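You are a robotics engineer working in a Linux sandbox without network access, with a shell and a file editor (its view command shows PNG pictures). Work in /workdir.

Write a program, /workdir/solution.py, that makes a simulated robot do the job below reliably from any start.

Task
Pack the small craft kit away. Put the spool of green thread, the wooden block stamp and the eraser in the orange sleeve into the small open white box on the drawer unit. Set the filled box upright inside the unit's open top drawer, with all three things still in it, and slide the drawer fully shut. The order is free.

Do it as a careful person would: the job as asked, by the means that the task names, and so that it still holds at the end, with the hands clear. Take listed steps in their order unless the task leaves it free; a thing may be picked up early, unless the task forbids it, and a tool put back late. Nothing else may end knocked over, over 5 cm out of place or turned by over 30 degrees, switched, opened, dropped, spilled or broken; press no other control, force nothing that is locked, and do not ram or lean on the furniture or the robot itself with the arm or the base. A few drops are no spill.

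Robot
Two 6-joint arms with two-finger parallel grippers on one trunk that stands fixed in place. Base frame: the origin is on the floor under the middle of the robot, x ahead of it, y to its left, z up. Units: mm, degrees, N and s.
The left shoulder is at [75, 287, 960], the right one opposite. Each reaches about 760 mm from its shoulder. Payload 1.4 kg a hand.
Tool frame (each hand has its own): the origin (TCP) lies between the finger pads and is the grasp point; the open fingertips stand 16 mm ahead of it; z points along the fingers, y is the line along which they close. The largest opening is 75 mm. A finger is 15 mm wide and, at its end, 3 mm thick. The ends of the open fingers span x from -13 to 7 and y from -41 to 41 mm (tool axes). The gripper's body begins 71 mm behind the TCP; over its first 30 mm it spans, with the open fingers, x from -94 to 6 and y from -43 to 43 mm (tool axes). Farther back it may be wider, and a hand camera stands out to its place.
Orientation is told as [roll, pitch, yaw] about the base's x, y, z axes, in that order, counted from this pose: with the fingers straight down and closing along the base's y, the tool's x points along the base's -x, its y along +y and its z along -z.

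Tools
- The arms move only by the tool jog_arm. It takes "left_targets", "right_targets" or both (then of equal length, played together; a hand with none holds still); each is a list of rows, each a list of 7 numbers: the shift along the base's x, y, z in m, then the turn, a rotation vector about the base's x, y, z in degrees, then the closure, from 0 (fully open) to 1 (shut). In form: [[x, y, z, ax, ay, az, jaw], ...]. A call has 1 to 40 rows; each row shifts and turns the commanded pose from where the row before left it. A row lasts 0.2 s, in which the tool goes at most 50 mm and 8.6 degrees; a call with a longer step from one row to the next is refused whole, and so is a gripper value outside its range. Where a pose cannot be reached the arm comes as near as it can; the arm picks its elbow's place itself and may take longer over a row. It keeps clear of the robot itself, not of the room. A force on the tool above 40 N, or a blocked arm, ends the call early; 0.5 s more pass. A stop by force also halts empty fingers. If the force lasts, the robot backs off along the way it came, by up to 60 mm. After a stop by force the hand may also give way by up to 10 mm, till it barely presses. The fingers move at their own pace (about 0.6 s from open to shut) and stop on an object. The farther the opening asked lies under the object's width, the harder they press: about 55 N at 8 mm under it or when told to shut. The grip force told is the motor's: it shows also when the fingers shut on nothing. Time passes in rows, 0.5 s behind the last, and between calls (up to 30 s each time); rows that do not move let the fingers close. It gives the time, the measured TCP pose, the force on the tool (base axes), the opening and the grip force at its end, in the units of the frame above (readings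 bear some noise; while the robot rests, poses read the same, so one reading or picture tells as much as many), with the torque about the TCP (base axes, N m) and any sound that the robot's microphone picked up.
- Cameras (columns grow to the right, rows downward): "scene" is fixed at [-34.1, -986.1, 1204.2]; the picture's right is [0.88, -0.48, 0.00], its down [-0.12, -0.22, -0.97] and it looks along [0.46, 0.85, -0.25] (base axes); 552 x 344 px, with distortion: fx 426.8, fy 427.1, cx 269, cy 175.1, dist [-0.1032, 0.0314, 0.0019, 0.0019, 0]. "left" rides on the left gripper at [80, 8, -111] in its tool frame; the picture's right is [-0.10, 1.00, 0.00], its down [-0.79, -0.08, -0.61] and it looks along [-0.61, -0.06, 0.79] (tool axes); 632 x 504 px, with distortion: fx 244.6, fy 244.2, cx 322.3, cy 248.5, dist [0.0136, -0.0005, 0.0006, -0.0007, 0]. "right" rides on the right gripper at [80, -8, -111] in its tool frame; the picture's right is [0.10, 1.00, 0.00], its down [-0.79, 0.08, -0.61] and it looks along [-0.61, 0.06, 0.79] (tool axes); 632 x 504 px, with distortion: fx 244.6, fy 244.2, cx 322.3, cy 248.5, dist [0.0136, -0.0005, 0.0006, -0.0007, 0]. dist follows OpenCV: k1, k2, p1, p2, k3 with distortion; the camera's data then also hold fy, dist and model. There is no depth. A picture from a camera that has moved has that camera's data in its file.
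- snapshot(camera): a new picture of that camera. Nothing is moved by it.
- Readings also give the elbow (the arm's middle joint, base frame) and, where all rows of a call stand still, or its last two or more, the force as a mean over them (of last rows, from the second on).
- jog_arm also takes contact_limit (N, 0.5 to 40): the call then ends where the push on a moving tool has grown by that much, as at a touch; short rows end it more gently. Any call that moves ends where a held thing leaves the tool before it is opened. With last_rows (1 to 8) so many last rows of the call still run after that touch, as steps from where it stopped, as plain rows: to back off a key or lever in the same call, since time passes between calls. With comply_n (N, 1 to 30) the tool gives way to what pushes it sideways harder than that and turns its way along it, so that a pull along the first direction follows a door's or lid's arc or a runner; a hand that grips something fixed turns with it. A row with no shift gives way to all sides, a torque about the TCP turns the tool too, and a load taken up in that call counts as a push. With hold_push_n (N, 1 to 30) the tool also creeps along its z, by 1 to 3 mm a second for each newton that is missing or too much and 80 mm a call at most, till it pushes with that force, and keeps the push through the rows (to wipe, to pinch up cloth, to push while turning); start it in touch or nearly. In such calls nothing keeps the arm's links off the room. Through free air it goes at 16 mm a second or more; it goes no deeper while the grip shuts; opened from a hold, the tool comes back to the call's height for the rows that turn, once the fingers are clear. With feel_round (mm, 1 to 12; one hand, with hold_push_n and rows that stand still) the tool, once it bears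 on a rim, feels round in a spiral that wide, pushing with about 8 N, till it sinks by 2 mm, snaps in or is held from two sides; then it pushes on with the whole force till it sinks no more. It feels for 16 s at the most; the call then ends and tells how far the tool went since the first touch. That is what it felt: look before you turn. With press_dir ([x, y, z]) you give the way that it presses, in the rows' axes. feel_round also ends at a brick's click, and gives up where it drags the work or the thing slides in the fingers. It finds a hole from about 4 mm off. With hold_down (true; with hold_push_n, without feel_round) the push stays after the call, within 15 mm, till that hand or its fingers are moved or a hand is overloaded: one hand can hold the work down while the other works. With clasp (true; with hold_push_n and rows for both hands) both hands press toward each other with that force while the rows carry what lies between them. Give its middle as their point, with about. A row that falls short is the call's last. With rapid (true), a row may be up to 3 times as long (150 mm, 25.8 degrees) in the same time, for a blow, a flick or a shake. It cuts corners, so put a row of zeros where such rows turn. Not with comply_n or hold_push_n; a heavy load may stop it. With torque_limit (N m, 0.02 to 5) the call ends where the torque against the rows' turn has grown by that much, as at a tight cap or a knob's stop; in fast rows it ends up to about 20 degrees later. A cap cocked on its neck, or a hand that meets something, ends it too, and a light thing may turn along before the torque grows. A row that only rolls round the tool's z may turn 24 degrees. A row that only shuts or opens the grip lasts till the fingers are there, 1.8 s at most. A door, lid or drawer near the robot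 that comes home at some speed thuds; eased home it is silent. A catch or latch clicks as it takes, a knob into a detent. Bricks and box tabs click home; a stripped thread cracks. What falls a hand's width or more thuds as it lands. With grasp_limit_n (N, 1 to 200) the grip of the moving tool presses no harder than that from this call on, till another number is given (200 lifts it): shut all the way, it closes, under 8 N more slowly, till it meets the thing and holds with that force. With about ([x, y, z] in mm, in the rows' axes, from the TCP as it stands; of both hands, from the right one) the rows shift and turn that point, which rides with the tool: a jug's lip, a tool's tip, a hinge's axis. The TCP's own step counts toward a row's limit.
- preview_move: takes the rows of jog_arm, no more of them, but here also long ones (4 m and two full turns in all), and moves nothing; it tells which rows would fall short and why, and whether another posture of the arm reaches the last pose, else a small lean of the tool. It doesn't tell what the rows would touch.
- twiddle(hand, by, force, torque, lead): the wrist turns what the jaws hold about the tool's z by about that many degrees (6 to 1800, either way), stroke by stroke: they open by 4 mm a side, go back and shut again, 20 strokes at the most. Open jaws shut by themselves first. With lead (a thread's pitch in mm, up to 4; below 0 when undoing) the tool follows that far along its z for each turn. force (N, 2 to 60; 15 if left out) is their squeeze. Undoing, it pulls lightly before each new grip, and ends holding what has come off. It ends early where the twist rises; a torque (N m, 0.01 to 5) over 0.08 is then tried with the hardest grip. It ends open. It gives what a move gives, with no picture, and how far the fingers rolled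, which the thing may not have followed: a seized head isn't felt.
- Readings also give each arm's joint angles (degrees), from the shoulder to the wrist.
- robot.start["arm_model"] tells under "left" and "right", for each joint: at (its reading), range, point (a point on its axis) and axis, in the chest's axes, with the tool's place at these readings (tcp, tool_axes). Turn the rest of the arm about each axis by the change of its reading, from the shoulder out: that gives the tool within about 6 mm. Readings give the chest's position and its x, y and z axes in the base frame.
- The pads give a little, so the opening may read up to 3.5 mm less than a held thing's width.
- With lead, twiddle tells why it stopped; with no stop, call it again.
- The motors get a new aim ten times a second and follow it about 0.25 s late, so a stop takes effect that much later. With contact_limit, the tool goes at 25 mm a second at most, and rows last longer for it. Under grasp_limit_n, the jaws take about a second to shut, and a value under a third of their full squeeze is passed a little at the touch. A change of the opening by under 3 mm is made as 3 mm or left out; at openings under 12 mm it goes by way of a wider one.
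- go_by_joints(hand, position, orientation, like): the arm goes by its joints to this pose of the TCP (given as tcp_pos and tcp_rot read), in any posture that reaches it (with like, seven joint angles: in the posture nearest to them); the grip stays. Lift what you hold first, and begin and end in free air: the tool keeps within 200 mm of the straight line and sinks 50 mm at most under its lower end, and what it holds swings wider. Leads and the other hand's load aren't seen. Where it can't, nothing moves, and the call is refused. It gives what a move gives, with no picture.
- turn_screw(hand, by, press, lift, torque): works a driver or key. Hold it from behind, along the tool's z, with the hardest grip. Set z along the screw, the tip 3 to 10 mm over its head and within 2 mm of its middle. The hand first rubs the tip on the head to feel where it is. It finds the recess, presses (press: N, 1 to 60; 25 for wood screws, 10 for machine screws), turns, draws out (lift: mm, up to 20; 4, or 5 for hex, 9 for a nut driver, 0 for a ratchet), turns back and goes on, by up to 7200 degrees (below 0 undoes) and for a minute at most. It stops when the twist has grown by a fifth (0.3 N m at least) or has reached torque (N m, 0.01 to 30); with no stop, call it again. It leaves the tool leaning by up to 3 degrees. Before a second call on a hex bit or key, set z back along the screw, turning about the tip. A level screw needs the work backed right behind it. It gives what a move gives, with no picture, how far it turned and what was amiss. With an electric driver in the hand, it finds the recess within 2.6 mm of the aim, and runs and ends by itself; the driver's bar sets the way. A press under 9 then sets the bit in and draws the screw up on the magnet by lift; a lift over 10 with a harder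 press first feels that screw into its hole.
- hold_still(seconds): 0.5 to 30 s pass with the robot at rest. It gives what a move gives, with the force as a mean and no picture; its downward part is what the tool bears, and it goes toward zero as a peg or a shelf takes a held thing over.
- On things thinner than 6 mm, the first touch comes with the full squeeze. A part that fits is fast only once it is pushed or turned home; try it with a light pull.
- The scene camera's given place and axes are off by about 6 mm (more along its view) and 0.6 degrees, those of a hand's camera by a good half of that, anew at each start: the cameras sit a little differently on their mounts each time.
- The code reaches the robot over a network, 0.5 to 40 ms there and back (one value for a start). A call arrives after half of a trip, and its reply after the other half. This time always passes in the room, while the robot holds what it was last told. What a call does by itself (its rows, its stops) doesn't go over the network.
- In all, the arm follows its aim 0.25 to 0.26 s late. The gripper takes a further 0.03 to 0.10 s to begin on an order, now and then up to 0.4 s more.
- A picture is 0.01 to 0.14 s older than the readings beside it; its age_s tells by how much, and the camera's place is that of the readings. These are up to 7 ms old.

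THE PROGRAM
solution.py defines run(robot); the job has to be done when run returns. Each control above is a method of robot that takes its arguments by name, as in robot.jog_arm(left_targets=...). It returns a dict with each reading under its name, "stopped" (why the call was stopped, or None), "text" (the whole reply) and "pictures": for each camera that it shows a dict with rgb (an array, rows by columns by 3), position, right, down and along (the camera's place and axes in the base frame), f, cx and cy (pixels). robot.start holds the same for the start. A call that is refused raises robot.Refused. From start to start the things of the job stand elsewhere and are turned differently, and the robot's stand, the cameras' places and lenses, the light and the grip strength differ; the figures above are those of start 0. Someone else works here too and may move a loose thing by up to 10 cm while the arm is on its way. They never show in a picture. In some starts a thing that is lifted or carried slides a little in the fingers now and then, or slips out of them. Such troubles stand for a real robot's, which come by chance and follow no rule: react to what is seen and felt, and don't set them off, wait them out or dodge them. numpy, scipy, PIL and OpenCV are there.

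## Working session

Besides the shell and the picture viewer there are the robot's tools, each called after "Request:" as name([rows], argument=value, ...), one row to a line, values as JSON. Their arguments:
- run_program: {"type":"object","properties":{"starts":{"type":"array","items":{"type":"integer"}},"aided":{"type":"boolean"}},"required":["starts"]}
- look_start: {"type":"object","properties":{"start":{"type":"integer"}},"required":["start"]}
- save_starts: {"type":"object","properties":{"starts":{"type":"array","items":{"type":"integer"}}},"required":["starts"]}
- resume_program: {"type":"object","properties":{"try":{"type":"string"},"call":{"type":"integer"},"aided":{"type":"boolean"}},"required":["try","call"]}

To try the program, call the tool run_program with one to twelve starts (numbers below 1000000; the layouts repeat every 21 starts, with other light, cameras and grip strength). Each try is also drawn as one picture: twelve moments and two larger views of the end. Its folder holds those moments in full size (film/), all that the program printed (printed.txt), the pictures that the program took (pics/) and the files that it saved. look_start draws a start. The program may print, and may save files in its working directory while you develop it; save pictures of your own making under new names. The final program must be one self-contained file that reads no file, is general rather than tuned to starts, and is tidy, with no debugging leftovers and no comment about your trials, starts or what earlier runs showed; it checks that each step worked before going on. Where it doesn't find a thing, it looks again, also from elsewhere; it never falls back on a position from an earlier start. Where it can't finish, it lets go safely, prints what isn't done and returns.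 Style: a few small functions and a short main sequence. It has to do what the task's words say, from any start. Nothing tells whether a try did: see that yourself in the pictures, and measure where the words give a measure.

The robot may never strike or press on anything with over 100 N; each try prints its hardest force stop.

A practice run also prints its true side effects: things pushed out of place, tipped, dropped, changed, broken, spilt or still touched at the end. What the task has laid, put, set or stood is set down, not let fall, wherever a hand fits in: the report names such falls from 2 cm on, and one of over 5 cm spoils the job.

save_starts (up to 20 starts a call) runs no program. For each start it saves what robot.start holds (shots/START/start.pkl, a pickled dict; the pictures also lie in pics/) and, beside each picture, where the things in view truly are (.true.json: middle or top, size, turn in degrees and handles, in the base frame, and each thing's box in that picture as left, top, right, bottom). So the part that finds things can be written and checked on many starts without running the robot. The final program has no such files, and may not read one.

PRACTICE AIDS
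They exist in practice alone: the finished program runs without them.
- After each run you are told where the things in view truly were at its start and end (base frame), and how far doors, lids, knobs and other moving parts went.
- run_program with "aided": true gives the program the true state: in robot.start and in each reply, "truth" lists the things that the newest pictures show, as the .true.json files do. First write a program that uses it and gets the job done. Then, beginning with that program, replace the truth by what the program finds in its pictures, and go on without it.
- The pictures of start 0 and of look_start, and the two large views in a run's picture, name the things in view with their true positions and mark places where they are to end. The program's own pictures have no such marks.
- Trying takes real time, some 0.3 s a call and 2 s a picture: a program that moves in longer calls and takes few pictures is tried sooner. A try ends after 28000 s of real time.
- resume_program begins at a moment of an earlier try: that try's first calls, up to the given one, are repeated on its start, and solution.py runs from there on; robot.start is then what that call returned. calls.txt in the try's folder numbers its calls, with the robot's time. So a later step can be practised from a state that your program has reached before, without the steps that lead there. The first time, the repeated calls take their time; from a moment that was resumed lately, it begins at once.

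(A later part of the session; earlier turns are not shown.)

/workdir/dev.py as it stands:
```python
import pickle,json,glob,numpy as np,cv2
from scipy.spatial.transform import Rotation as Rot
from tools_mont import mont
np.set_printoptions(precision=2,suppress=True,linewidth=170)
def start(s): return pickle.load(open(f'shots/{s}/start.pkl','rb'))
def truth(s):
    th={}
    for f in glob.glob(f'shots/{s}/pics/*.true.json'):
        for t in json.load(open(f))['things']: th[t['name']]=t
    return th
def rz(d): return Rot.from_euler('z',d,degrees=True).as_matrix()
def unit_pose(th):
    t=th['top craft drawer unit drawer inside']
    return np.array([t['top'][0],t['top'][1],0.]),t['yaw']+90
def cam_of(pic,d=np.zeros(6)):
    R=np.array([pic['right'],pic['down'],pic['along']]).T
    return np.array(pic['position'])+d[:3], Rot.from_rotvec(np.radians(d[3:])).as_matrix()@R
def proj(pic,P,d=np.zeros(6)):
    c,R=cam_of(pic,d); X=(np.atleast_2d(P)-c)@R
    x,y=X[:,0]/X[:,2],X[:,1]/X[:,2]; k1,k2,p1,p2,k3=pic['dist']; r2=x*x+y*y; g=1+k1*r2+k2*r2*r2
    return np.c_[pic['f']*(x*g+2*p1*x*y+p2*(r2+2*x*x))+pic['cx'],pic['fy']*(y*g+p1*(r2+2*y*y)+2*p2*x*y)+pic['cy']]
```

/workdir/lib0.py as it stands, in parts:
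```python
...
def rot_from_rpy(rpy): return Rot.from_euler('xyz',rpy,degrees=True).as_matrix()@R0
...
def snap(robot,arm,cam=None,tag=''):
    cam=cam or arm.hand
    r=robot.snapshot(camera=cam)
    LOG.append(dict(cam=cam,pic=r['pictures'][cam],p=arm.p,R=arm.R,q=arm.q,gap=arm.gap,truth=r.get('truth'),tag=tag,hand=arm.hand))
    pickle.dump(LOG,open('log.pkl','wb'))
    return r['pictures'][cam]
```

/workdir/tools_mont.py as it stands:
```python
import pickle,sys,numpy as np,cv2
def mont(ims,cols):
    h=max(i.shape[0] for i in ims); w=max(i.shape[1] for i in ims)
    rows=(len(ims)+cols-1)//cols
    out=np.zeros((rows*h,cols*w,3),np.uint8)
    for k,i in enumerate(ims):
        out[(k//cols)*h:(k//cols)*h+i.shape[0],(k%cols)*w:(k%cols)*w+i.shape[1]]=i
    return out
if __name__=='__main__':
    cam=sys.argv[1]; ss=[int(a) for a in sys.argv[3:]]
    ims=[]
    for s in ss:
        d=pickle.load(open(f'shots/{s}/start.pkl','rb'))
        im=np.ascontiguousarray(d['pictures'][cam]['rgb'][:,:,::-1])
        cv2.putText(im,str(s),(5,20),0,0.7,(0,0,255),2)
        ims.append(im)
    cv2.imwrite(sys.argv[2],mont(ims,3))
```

View /workdir/viz/a.png

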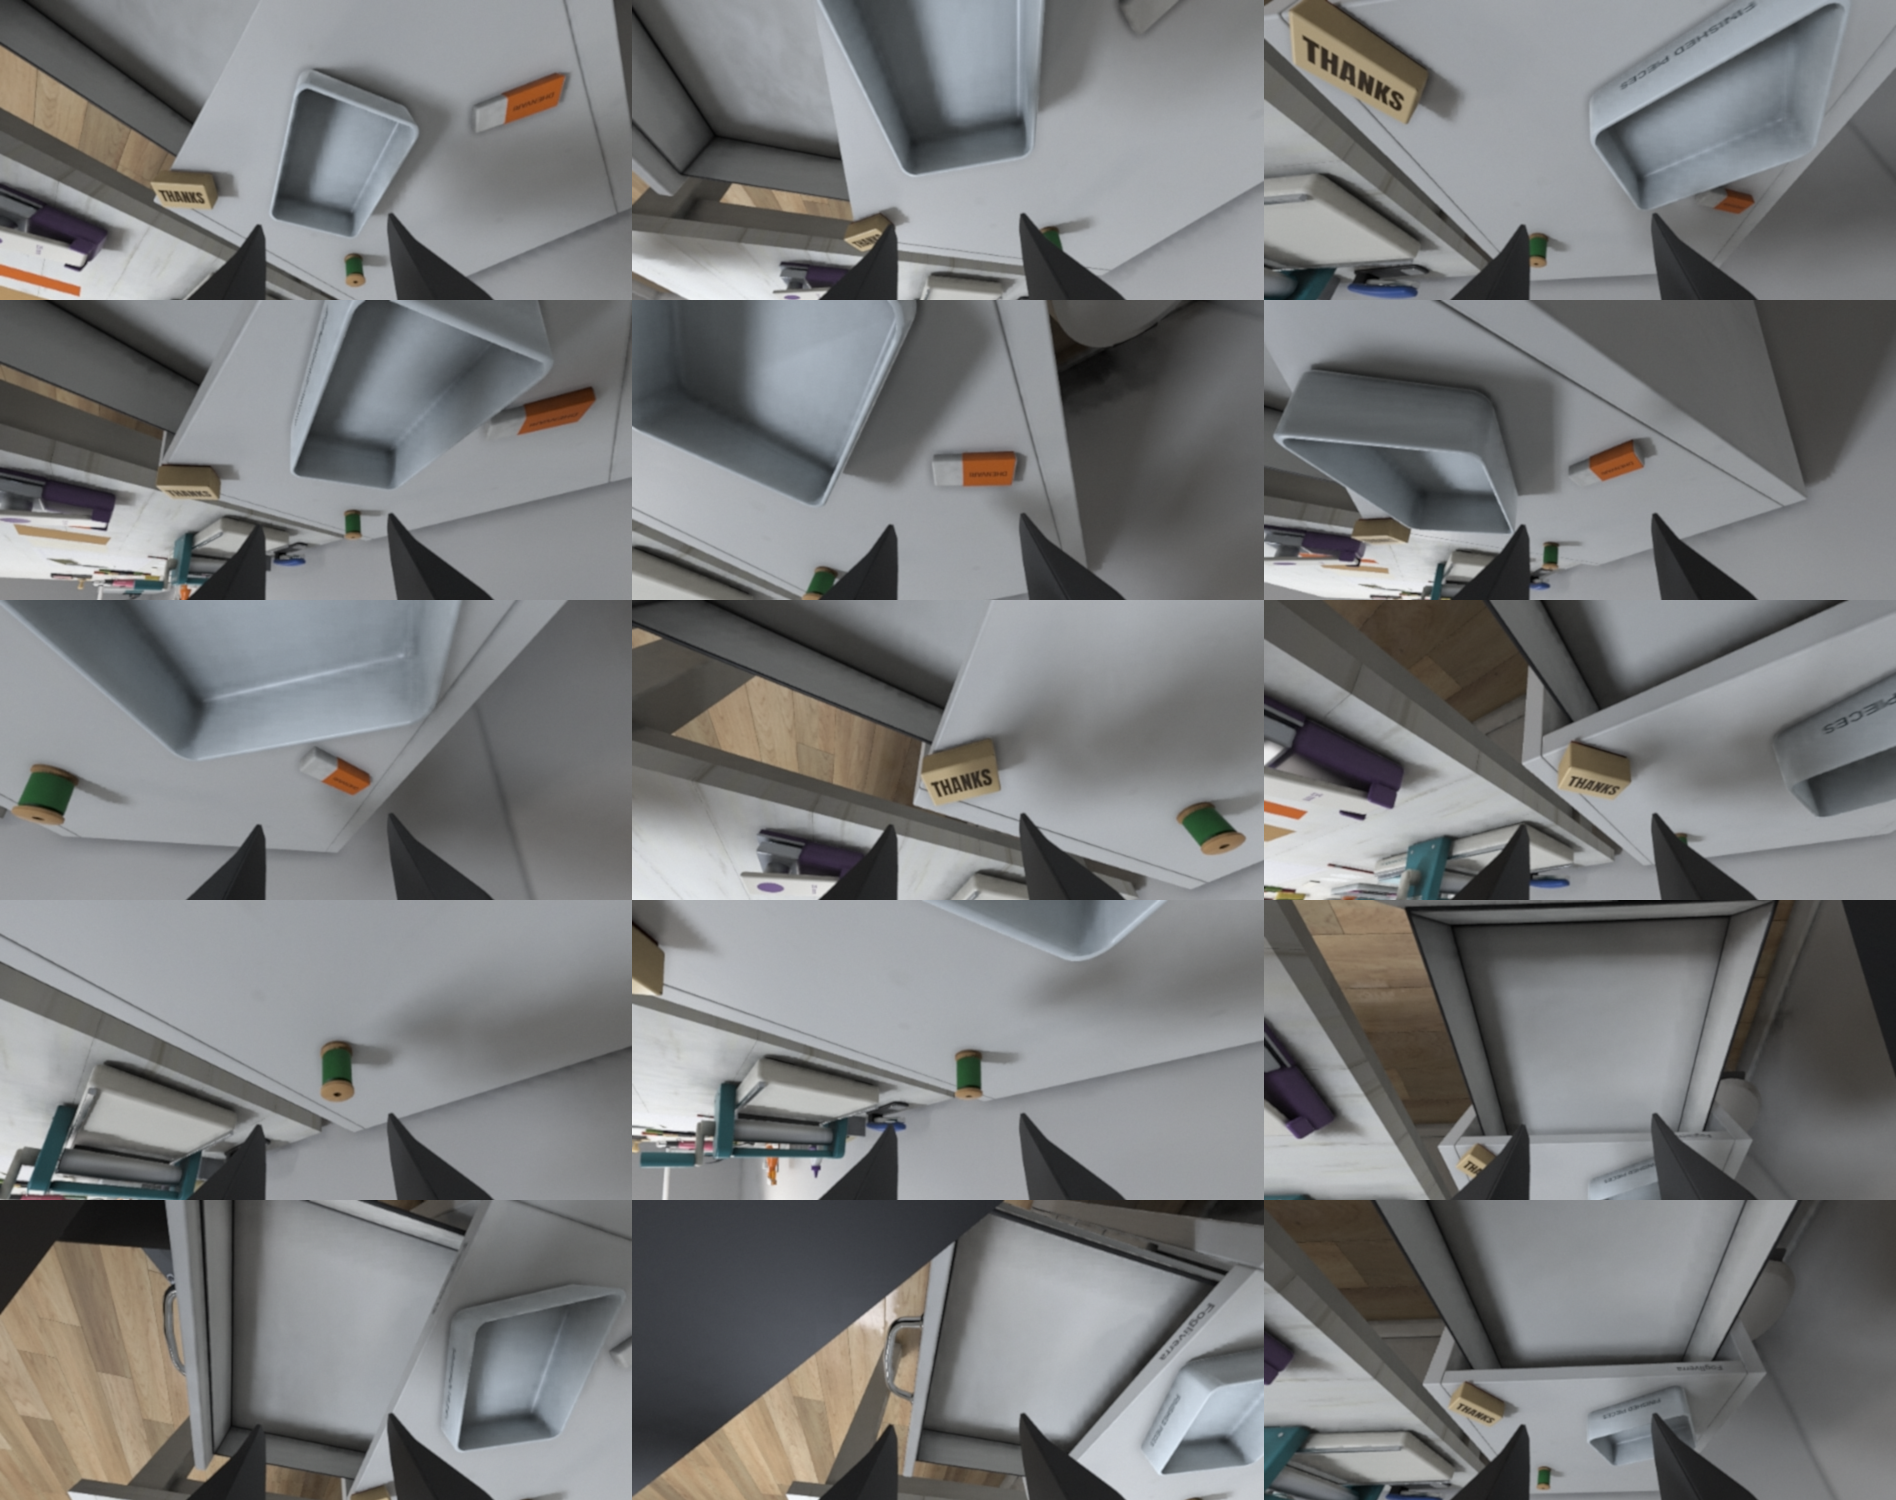

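```bash
cd /workdir; cat > /tmp/e2.py <<'E'
import sys; sys.path.insert(0,'/workdir')
from devfit import *
def edges(rgb):
    g=np.log(rgb.astype(np.float32)+10)
    ch=np.dstack([g.mean(2),0.5*(g[...,0]-g[...,2]),0.5*(g[...,1]-.5*g[...,0]-.5*g[...,2])])
    ch=cv2.GaussianBlur(ch,(0,0),0.7)
    gx=cv2.Sobel(ch,-1,1,0,scale=1/8); gy=cv2.Sobel(ch,-1,0,1,scale=1/8)
    out=[]
    yy,xx=np.mgrid[-6:7,-6:7]
    Y,X=np.mgrid[:g.shape[0],:g.shape[1]].astype(np.float32)
    S=[]
    for b in range(12):
        c,s=np.float32(np.cos(b*np.pi/12)),np.float32(np.sin(b*np.pi/12))
        k=np.exp(-.5*((xx*c+yy*s)/.5)**2-.5*((yy*c-xx*s)/2.2)**2).astype(np.float32); k/=k.sum()
        d=cv2.filter2D(gx*c+gy*s,-1,k); S.append(np.sqrt((d*d).sum(2)))
    S=np.array(S); noise=np.median(S[:,::3,::3]); best=S.max(0)
    for b in range(12):
        c,s=np.float32(np.cos(b*np.pi/12)),np.float32(np.sin(b*np.pi/12)); m=S[b]
        sh=lambda t:cv2.remap(m,X+t*c,Y+t*s,cv2.INTER_LINEAR)
        out.append((m>=sh(1))&(m>=sh(-1))&(m>.9*best)&(m>1.25*np.minimum(sh(2.5),sh(-2.5))+2.2*noise+0.001))
    return np.array(out),noise
import time
ims=[]
L=pickle.load(open('runs/007_start14/log.pkl','rb'))
for rgb,crop in [(start(s)['pictures']['scene']['rgb'],c) for s,c in((3,(150,150)),(5,(230,150)),(6,(150,100)),(14,(200,150)))]+[(L[i]['pic']['rgb'],None) for i in(0,8)]:
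    t=time.time(); e,n=edges(rgb); print(n,time.time()-t)
    g=np.log(rgb.astype(np.float32)+10); a=cv2.GaussianBlur(g[...,2]-g[...,0],(0,0),1.5); a-=np.median(a)
    tr=[np.ascontiguousarray(rgb[...,::-1]),np.dstack([e.any(0)*255]*3).astype(np.uint8),np.dstack([np.clip(128+a*900,0,255)]*3).astype(np.uint8)]
    if crop: tr=[cv2.resize(t[crop[1]:crop[1]+150,crop[0]:crop[0]+316],None,fx=2,fy=2,interpolation=0) for t in tr]
    else: tr=[t[:300] for t in tr]
    ims+=tr
cv2.imwrite('viz/a.png',mont(ims,3))
E
python3 /tmp/e2.py
```

```text
0.0028761053 0.5407102108001709
0.0041845515 0.4731318950653076
0.0048480593 0.46155667304992676
0.0036615573 0.43027448654174805
0.0033543515 0.6644222736358643
0.004010077 0.6562409400939941
```

View /workdir/viz/a.png

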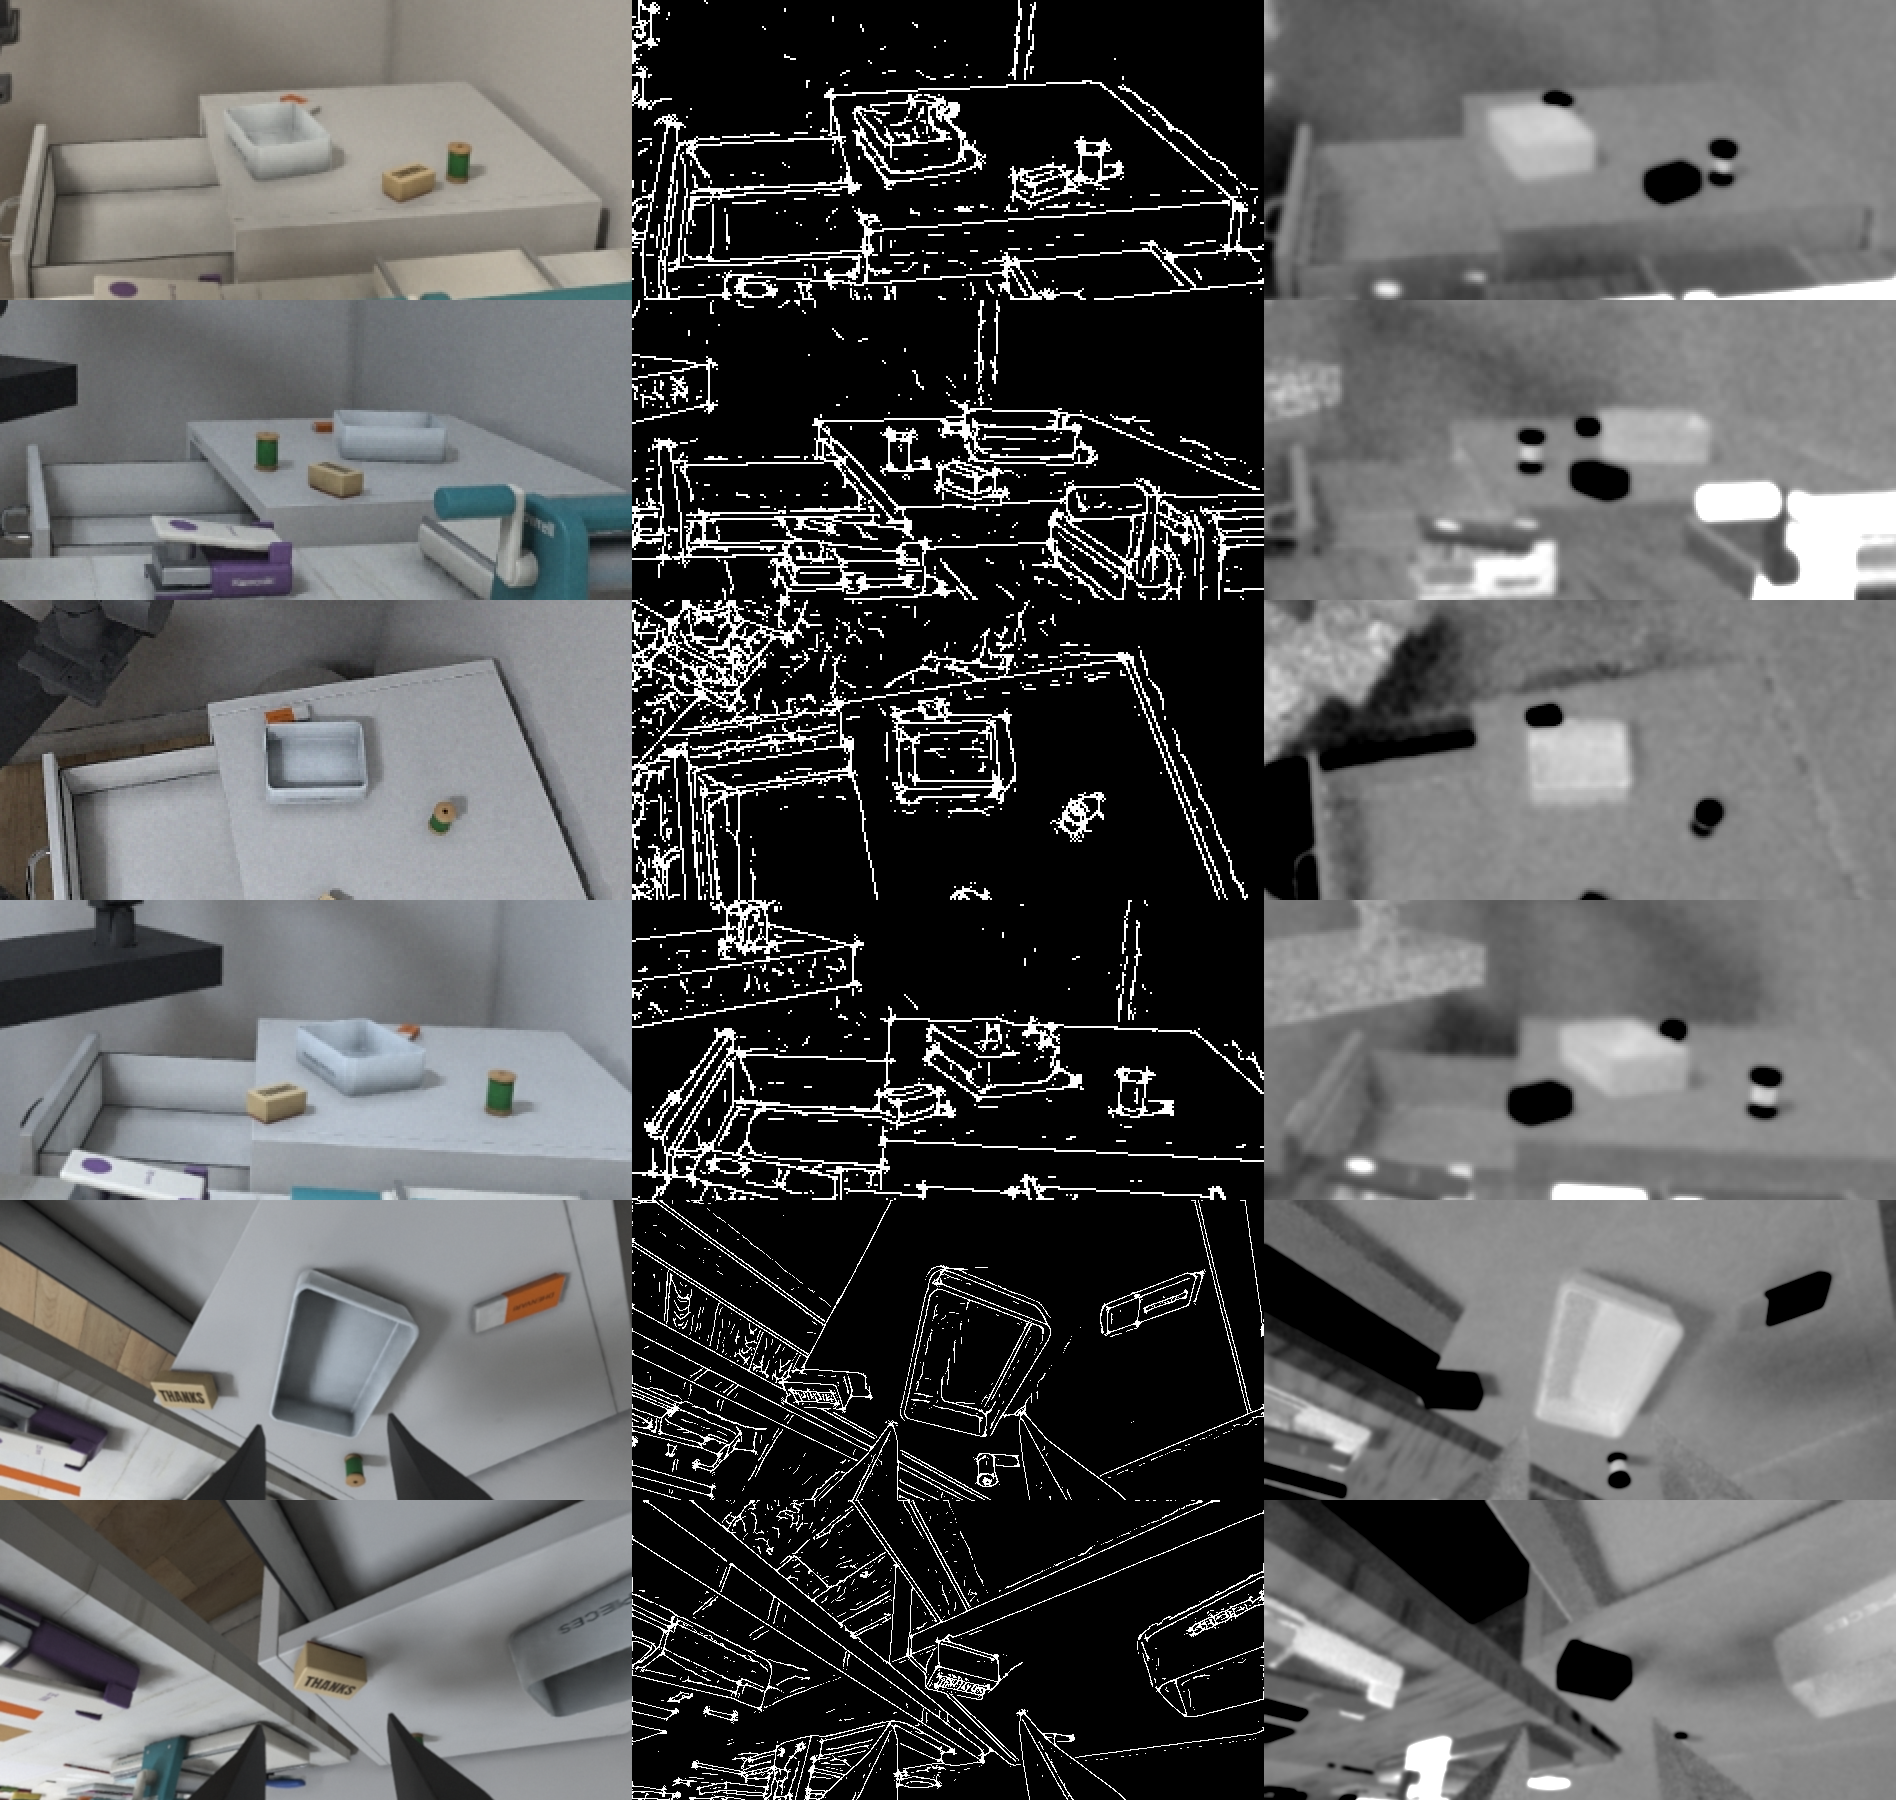

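```bash
cd /workdir; cat > /tmp/e3.py <<'E'
import sys; sys.path.insert(0,'/workdir')
from devfit import *
from lib0 import rot_from_rpy
ss=sorted(int(p.split('/')[1]) for p in glob.glob('shots/*'))
for h in('left','right'):
    acc=[]
    for s in ss:
        d=start(s); pic=d['pictures'][h]; R=rot_from_rpy(d[h+'_tcp_rot']); p=np.array(d[h+'_tcp_pos'])
        c,Rc=cam_of(pic); 
        tips=proj(pic,np.array([[7,-38.5,16],[7,38.5,16]])@R.T+p)
        if s<9: print(s,h,R.T@(c-p),R.T@Rc[:,2],pic['f'],pic['cx'],pic['cy'],tips.ravel())
        im=cv2.resize(np.ascontiguousarray(pic['rgb'][195:255,225:415,::-1]),None,fx=2.5,fy=2.5,interpolation=cv2.INTER_CUBIC)
        for t in tips: cv2.circle(im,(int((t[0]-225+.5)*2.5),int((t[1]-195+.5)*2.5)),2,(0,0,255),-1)
        acc.append(im)
    cv2.imwrite(f'viz/{h}.png',mont(acc[:12],4))
cv2.imwrite('viz/a.png',np.vstack([cv2.imread('viz/left.png'),cv2.imread('viz/right.png')]))
E
python3 /tmp/e3.py
```

```text
0 left [  81.65    7.21 -110.87] [-0.61 -0.06  0.79] 244.6 322.3 248.5 [259.1  222.85 387.47 212.29]
1 left [  81.14    7.55 -110.93] [-0.61 -0.06  0.79] 244.6 322.3 248.5 [258.55 222.25 387.09 211.31]
2 left [  79.77    8.23 -110.72] [-0.61 -0.06  0.79] 244.6 322.3 248.5 [257.01 220.65 386.39 209.59]
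3 left [  80.94    8.75 -110.91] [-0.61 -0.06  0.79] 244.6 322.3 248.5 [256.64 222.45 385.16 211.36]
4 left [  79.54    7.23 -110.96] [-0.61 -0.06  0.79] 244.6 322.3 248.5 [258.09 220.1  387.5  209.08]
5 left [  79.53    7.22 -110.88] [-0.61 -0.06  0.79] 244.6 322.3 248.5 [258.46 220.46 387.9  209.18]
6 left [  80.39    8.85 -110.83] [-0.61 -0.06  0.79] 244.6 322.3 248.5 [256.35 221.57 385.25 210.71]
7 left [  79.85    7.31 -110.95] [-0.61 -0.06  0.79] 244.6 322.3 248.5 [258.43 220.72 387.66 209.67]
8 left [  80.22    7.25 -111.01] [-0.61 -0.06  0.79] 244.6 322.3 248.5 [258.41 220.99 387.42 209.92]
0 right [  82.23   -7.64 -111.06] [-0.61  0.06  0.79] 244.6 322.3 248.5 [257.6  212.93 385.46 223.98]
1 right [  81.51   -7.75 -111.15] [-0.61  0.06  0.79] 244.6 322.3 248.5 [257.79 211.64 385.99 222.59]
2 right [  78.9    -8.08 -111.06] [-0.61  0.06  0.79] 244.6 322.3 248.5 [258.48 207.99 388.09 219.16]
3 right [  80.68   -6.54 -111.1 ] [-0.61  0.06  0.79] 244.6 322.3 248.5 [255.89 210.69 384.68 221.65]
4 right [  79.64   -9.06 -111.2 ] [-0.61  0.06  0.79] 244.6 322.3 248.5 [259.99 209.18 388.97 220.35]
5 right [  78.98   -9.26 -111.11] [-0.61  0.06  0.79] 244.6 322.3 248.5 [260.02 208.79 389.4  219.8 ]
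6 right [  80.     -6.77 -111.05] [-0.61  0.06  0.79] 244.6 322.3 248.5 [256.21 209.72 385.37 220.88]
7 right [  80.28   -9.76 -111.09] [-0.61  0.06  0.79] 244.6 322.3 248.5 [261.23 210.73 389.87 221.7 ]
8 right [  80.6    -9.17 -111.05] [-0.61  0.06  0.79] 244.6 322.3 248.5 [259.9  210.45 388.49 221.45]
```

View /workdir/viz/a.png

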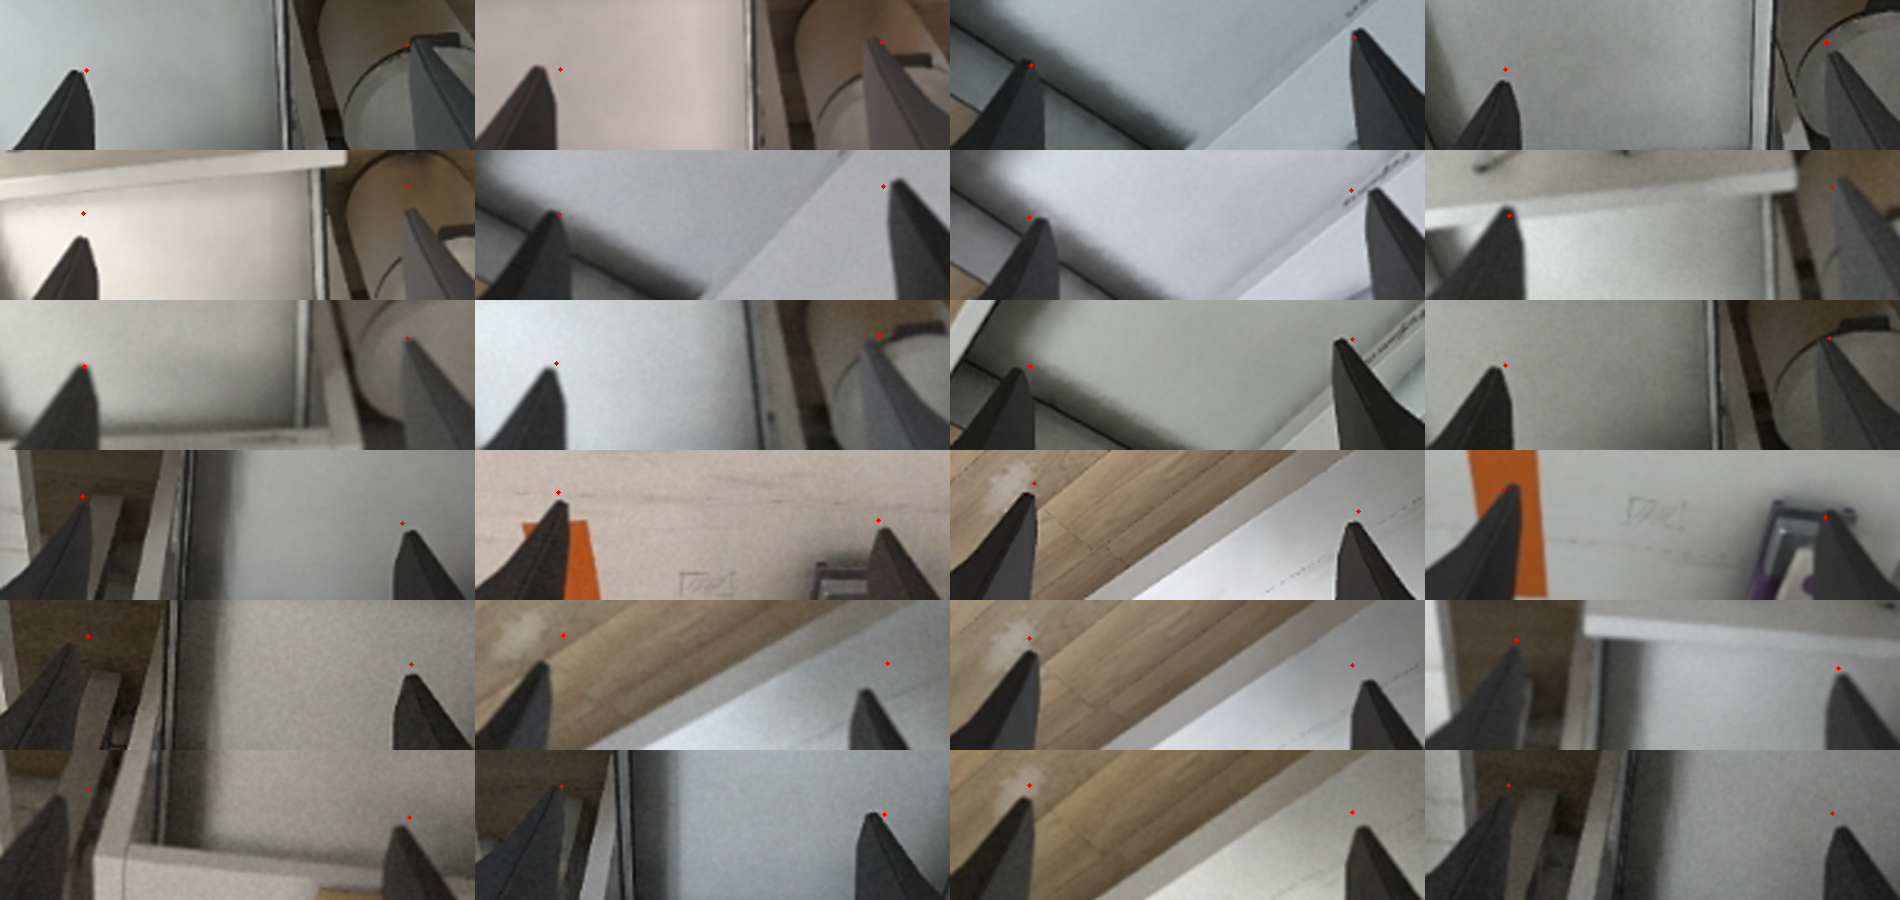

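```bash
cd /workdir; ls -la; cat lib0.py; cat dev.py
```

```text
total 64
drwxr-xr-x  7 agent agent 4096 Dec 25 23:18 .
drwxr-xr-x 22 root  root  4096 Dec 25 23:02 ..
-rw-r--r--  1 agent agent 1071 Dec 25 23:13 dev.py
-rw-r--r--  1 agent agent 5620 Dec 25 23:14 devfit.py
-rw-r--r--  1 agent agent 1246 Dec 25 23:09 kin.py
-rw-r--r--  1 agent agent 2328 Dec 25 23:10 lib0.py
drwxr-xr-x  2 agent agent 4096 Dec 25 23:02 pics
drwxr-xr-x  7 agent agent 4096 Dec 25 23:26 runs
drwxr-xr-x 26 agent agent 4096 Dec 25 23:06 shots
-rw-r--r--  1 agent agent 3133 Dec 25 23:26 solution.py
drwxr-xr-x  3 agent agent 4096 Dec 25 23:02 start0
-rw-r--r--  1 agent agent  682 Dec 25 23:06 tools_mont.py
-rw-r--r--  1 agent agent  707 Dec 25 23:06 tools_sum.py
drwxr-xr-x  2 agent agent 4096 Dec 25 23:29 viz
import numpy as np, pickle, time, os
from scipy.spatial.transform import Rotation as Rot
R0=np.diag([-1.,1,-1])
def rot_from_rpy(rpy): return Rot.from_euler('xyz',rpy,degrees=True).as_matrix()@R0
def tool_rot(heading,tilt,roll=0):
    return Rot.from_euler('ZYZ',[heading,-tilt,roll],degrees=True).as_matrix()@R0
BASE={'left':np.array([60.,300,960]),'right':np.array([60.,-300,960])}
def ik(hand,p,R):
    w2=np.asarray(p,float)-44*R[:,0]-166.3*R[:,2]-BASE[hand]
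    q1=np.arctan2(w2[1],w2[0]); e=np.array([np.cos(q1),np.sin(q1),0]); a=np.array([-e[1],e[0],0])
    z=R[:,2]; side=np.arcsin(z@a); d=z-(z@a)*a; d/=np.linalg.norm(d)
    w1=w2-74*d; r=w1@e-20; h=w1[2]; L=np.hypot(r,h)
    c=np.clip((L*L-264**2-252.24**2)/(2*264*252.24),-1,1); bend=np.arccos(c)
    q2=np.arctan2(r,h)-np.arctan2(252.24*np.sin(bend),264+252.24*c)
    q3=bend+np.arctan2(60,245)
    q4=np.arctan2(d@e,d[2])%(2*np.pi)-q2-q3
    x0=np.cross(a,d); y0=np.cross(z,x0)
    q6=np.arctan2(R[:,0]@y0,R[:,0]@x0)
    return np.degrees([q1,q2,q3,q4,side,q6]),L
class Arm:
    def __init__(s,robot,hand):
        s.robot=robot; s.hand=hand; s.jaw=0.; s.take(robot.start)
    def take(s,r):
        s.r=r; s.p=np.array(r[s.hand+'_tcp_pos']); s.R=rot_from_rpy(r[s.hand+'_tcp_rot']); s.q=r[s.hand+'_joint angles']
        s.f=np.array(r[s.hand+'_contact_force']); s.gap=r[s.hand+'_finger_gap']
    def rows(s,rows,**k):
        r=s.robot.jog_arm(**{s.hand+'_targets':[[float(v) for v in x] for x in rows]},**k); s.take(r); return r
    def move(s,p,R=None,step=35,astep=6,**k):
        R=s.R if R is None else R
        dp=np.asarray(p,float)-s.p; dr=np.degrees(Rot.from_matrix(R@s.R.T).as_rotvec())
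        n=int(max(1,np.ceil(np.linalg.norm(dp)/step),np.ceil(np.linalg.norm(dr)/astep)))
        r=s.rows([[*(dp/n/1000),*(dr/n),s.jaw]]*n,**k)
        e=np.degrees(Rot.from_matrix(s.R@R.T).as_rotvec())
        print(f'{s.hand} t={r["time_s"]} to {np.round(p)} err {np.round(s.p-p,1)} rot {np.round(e,1)} f {s.f} q {s.q} stop {r["stopped"]}')
        return r
LOG=[]
def snap(robot,arm,cam=None,tag=''):
    cam=cam or arm.hand
    r=robot.snapshot(camera=cam)
    LOG.append(dict(cam=cam,pic=r['pictures'][cam],p=arm.p,R=arm.R,q=arm.q,gap=arm.gap,truth=r.get('truth'),tag=tag,hand=arm.hand))
    pickle.dump(LOG,open('log.pkl','wb'))
    return r['pictures'][cam]
import pickle,json,glob,numpy as np,cv2
from scipy.spatial.transform import Rotation as Rot
from tools_mont import mont
np.set_printoptions(precision=2,suppress=True,linewidth=170)
def start(s): return pickle.load(open(f'shots/{s}/start.pkl','rb'))
def truth(s):
    th={}
    for f in glob.glob(f'shots/{s}/pics/*.true.json'):
        for t in json.load(open(f))['things']: th[t['name']]=t
    return th
def rz(d): return Rot.from_euler('z',d,degrees=True).as_matrix()
def unit_pose(th):
    t=th['top craft drawer unit drawer inside']
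    return np.array([t['top'][0],t['top'][1],0.]),t['yaw']+90
def cam_of(pic,d=np.zeros(6)):
    R=np.array([pic['right'],pic['down'],pic['along']]).T
    return np.array(pic['position'])+d[:3], Rot.from_rotvec(np.radians(d[3:])).as_matrix()@R
def proj(pic,P,d=np.zeros(6)):
    c,R=cam_of(pic,d); X=(np.atleast_2d(P)-c)@R
    x,y=X[:,0]/X[:,2],X[:,1]/X[:,2]; k1,k2,p1,p2,k3=pic['dist']; r2=x*x+y*y; g=1+k1*r2+k2*r2*r2
    return np.c_[pic['f']*(x*g+2*p1*x*y+p2*(r2+2*x*x))+pic['cx'],pic['fy']*(y*g+p1*(r2+2*y*y)+2*p2*x*y)+pic['cy']]
```

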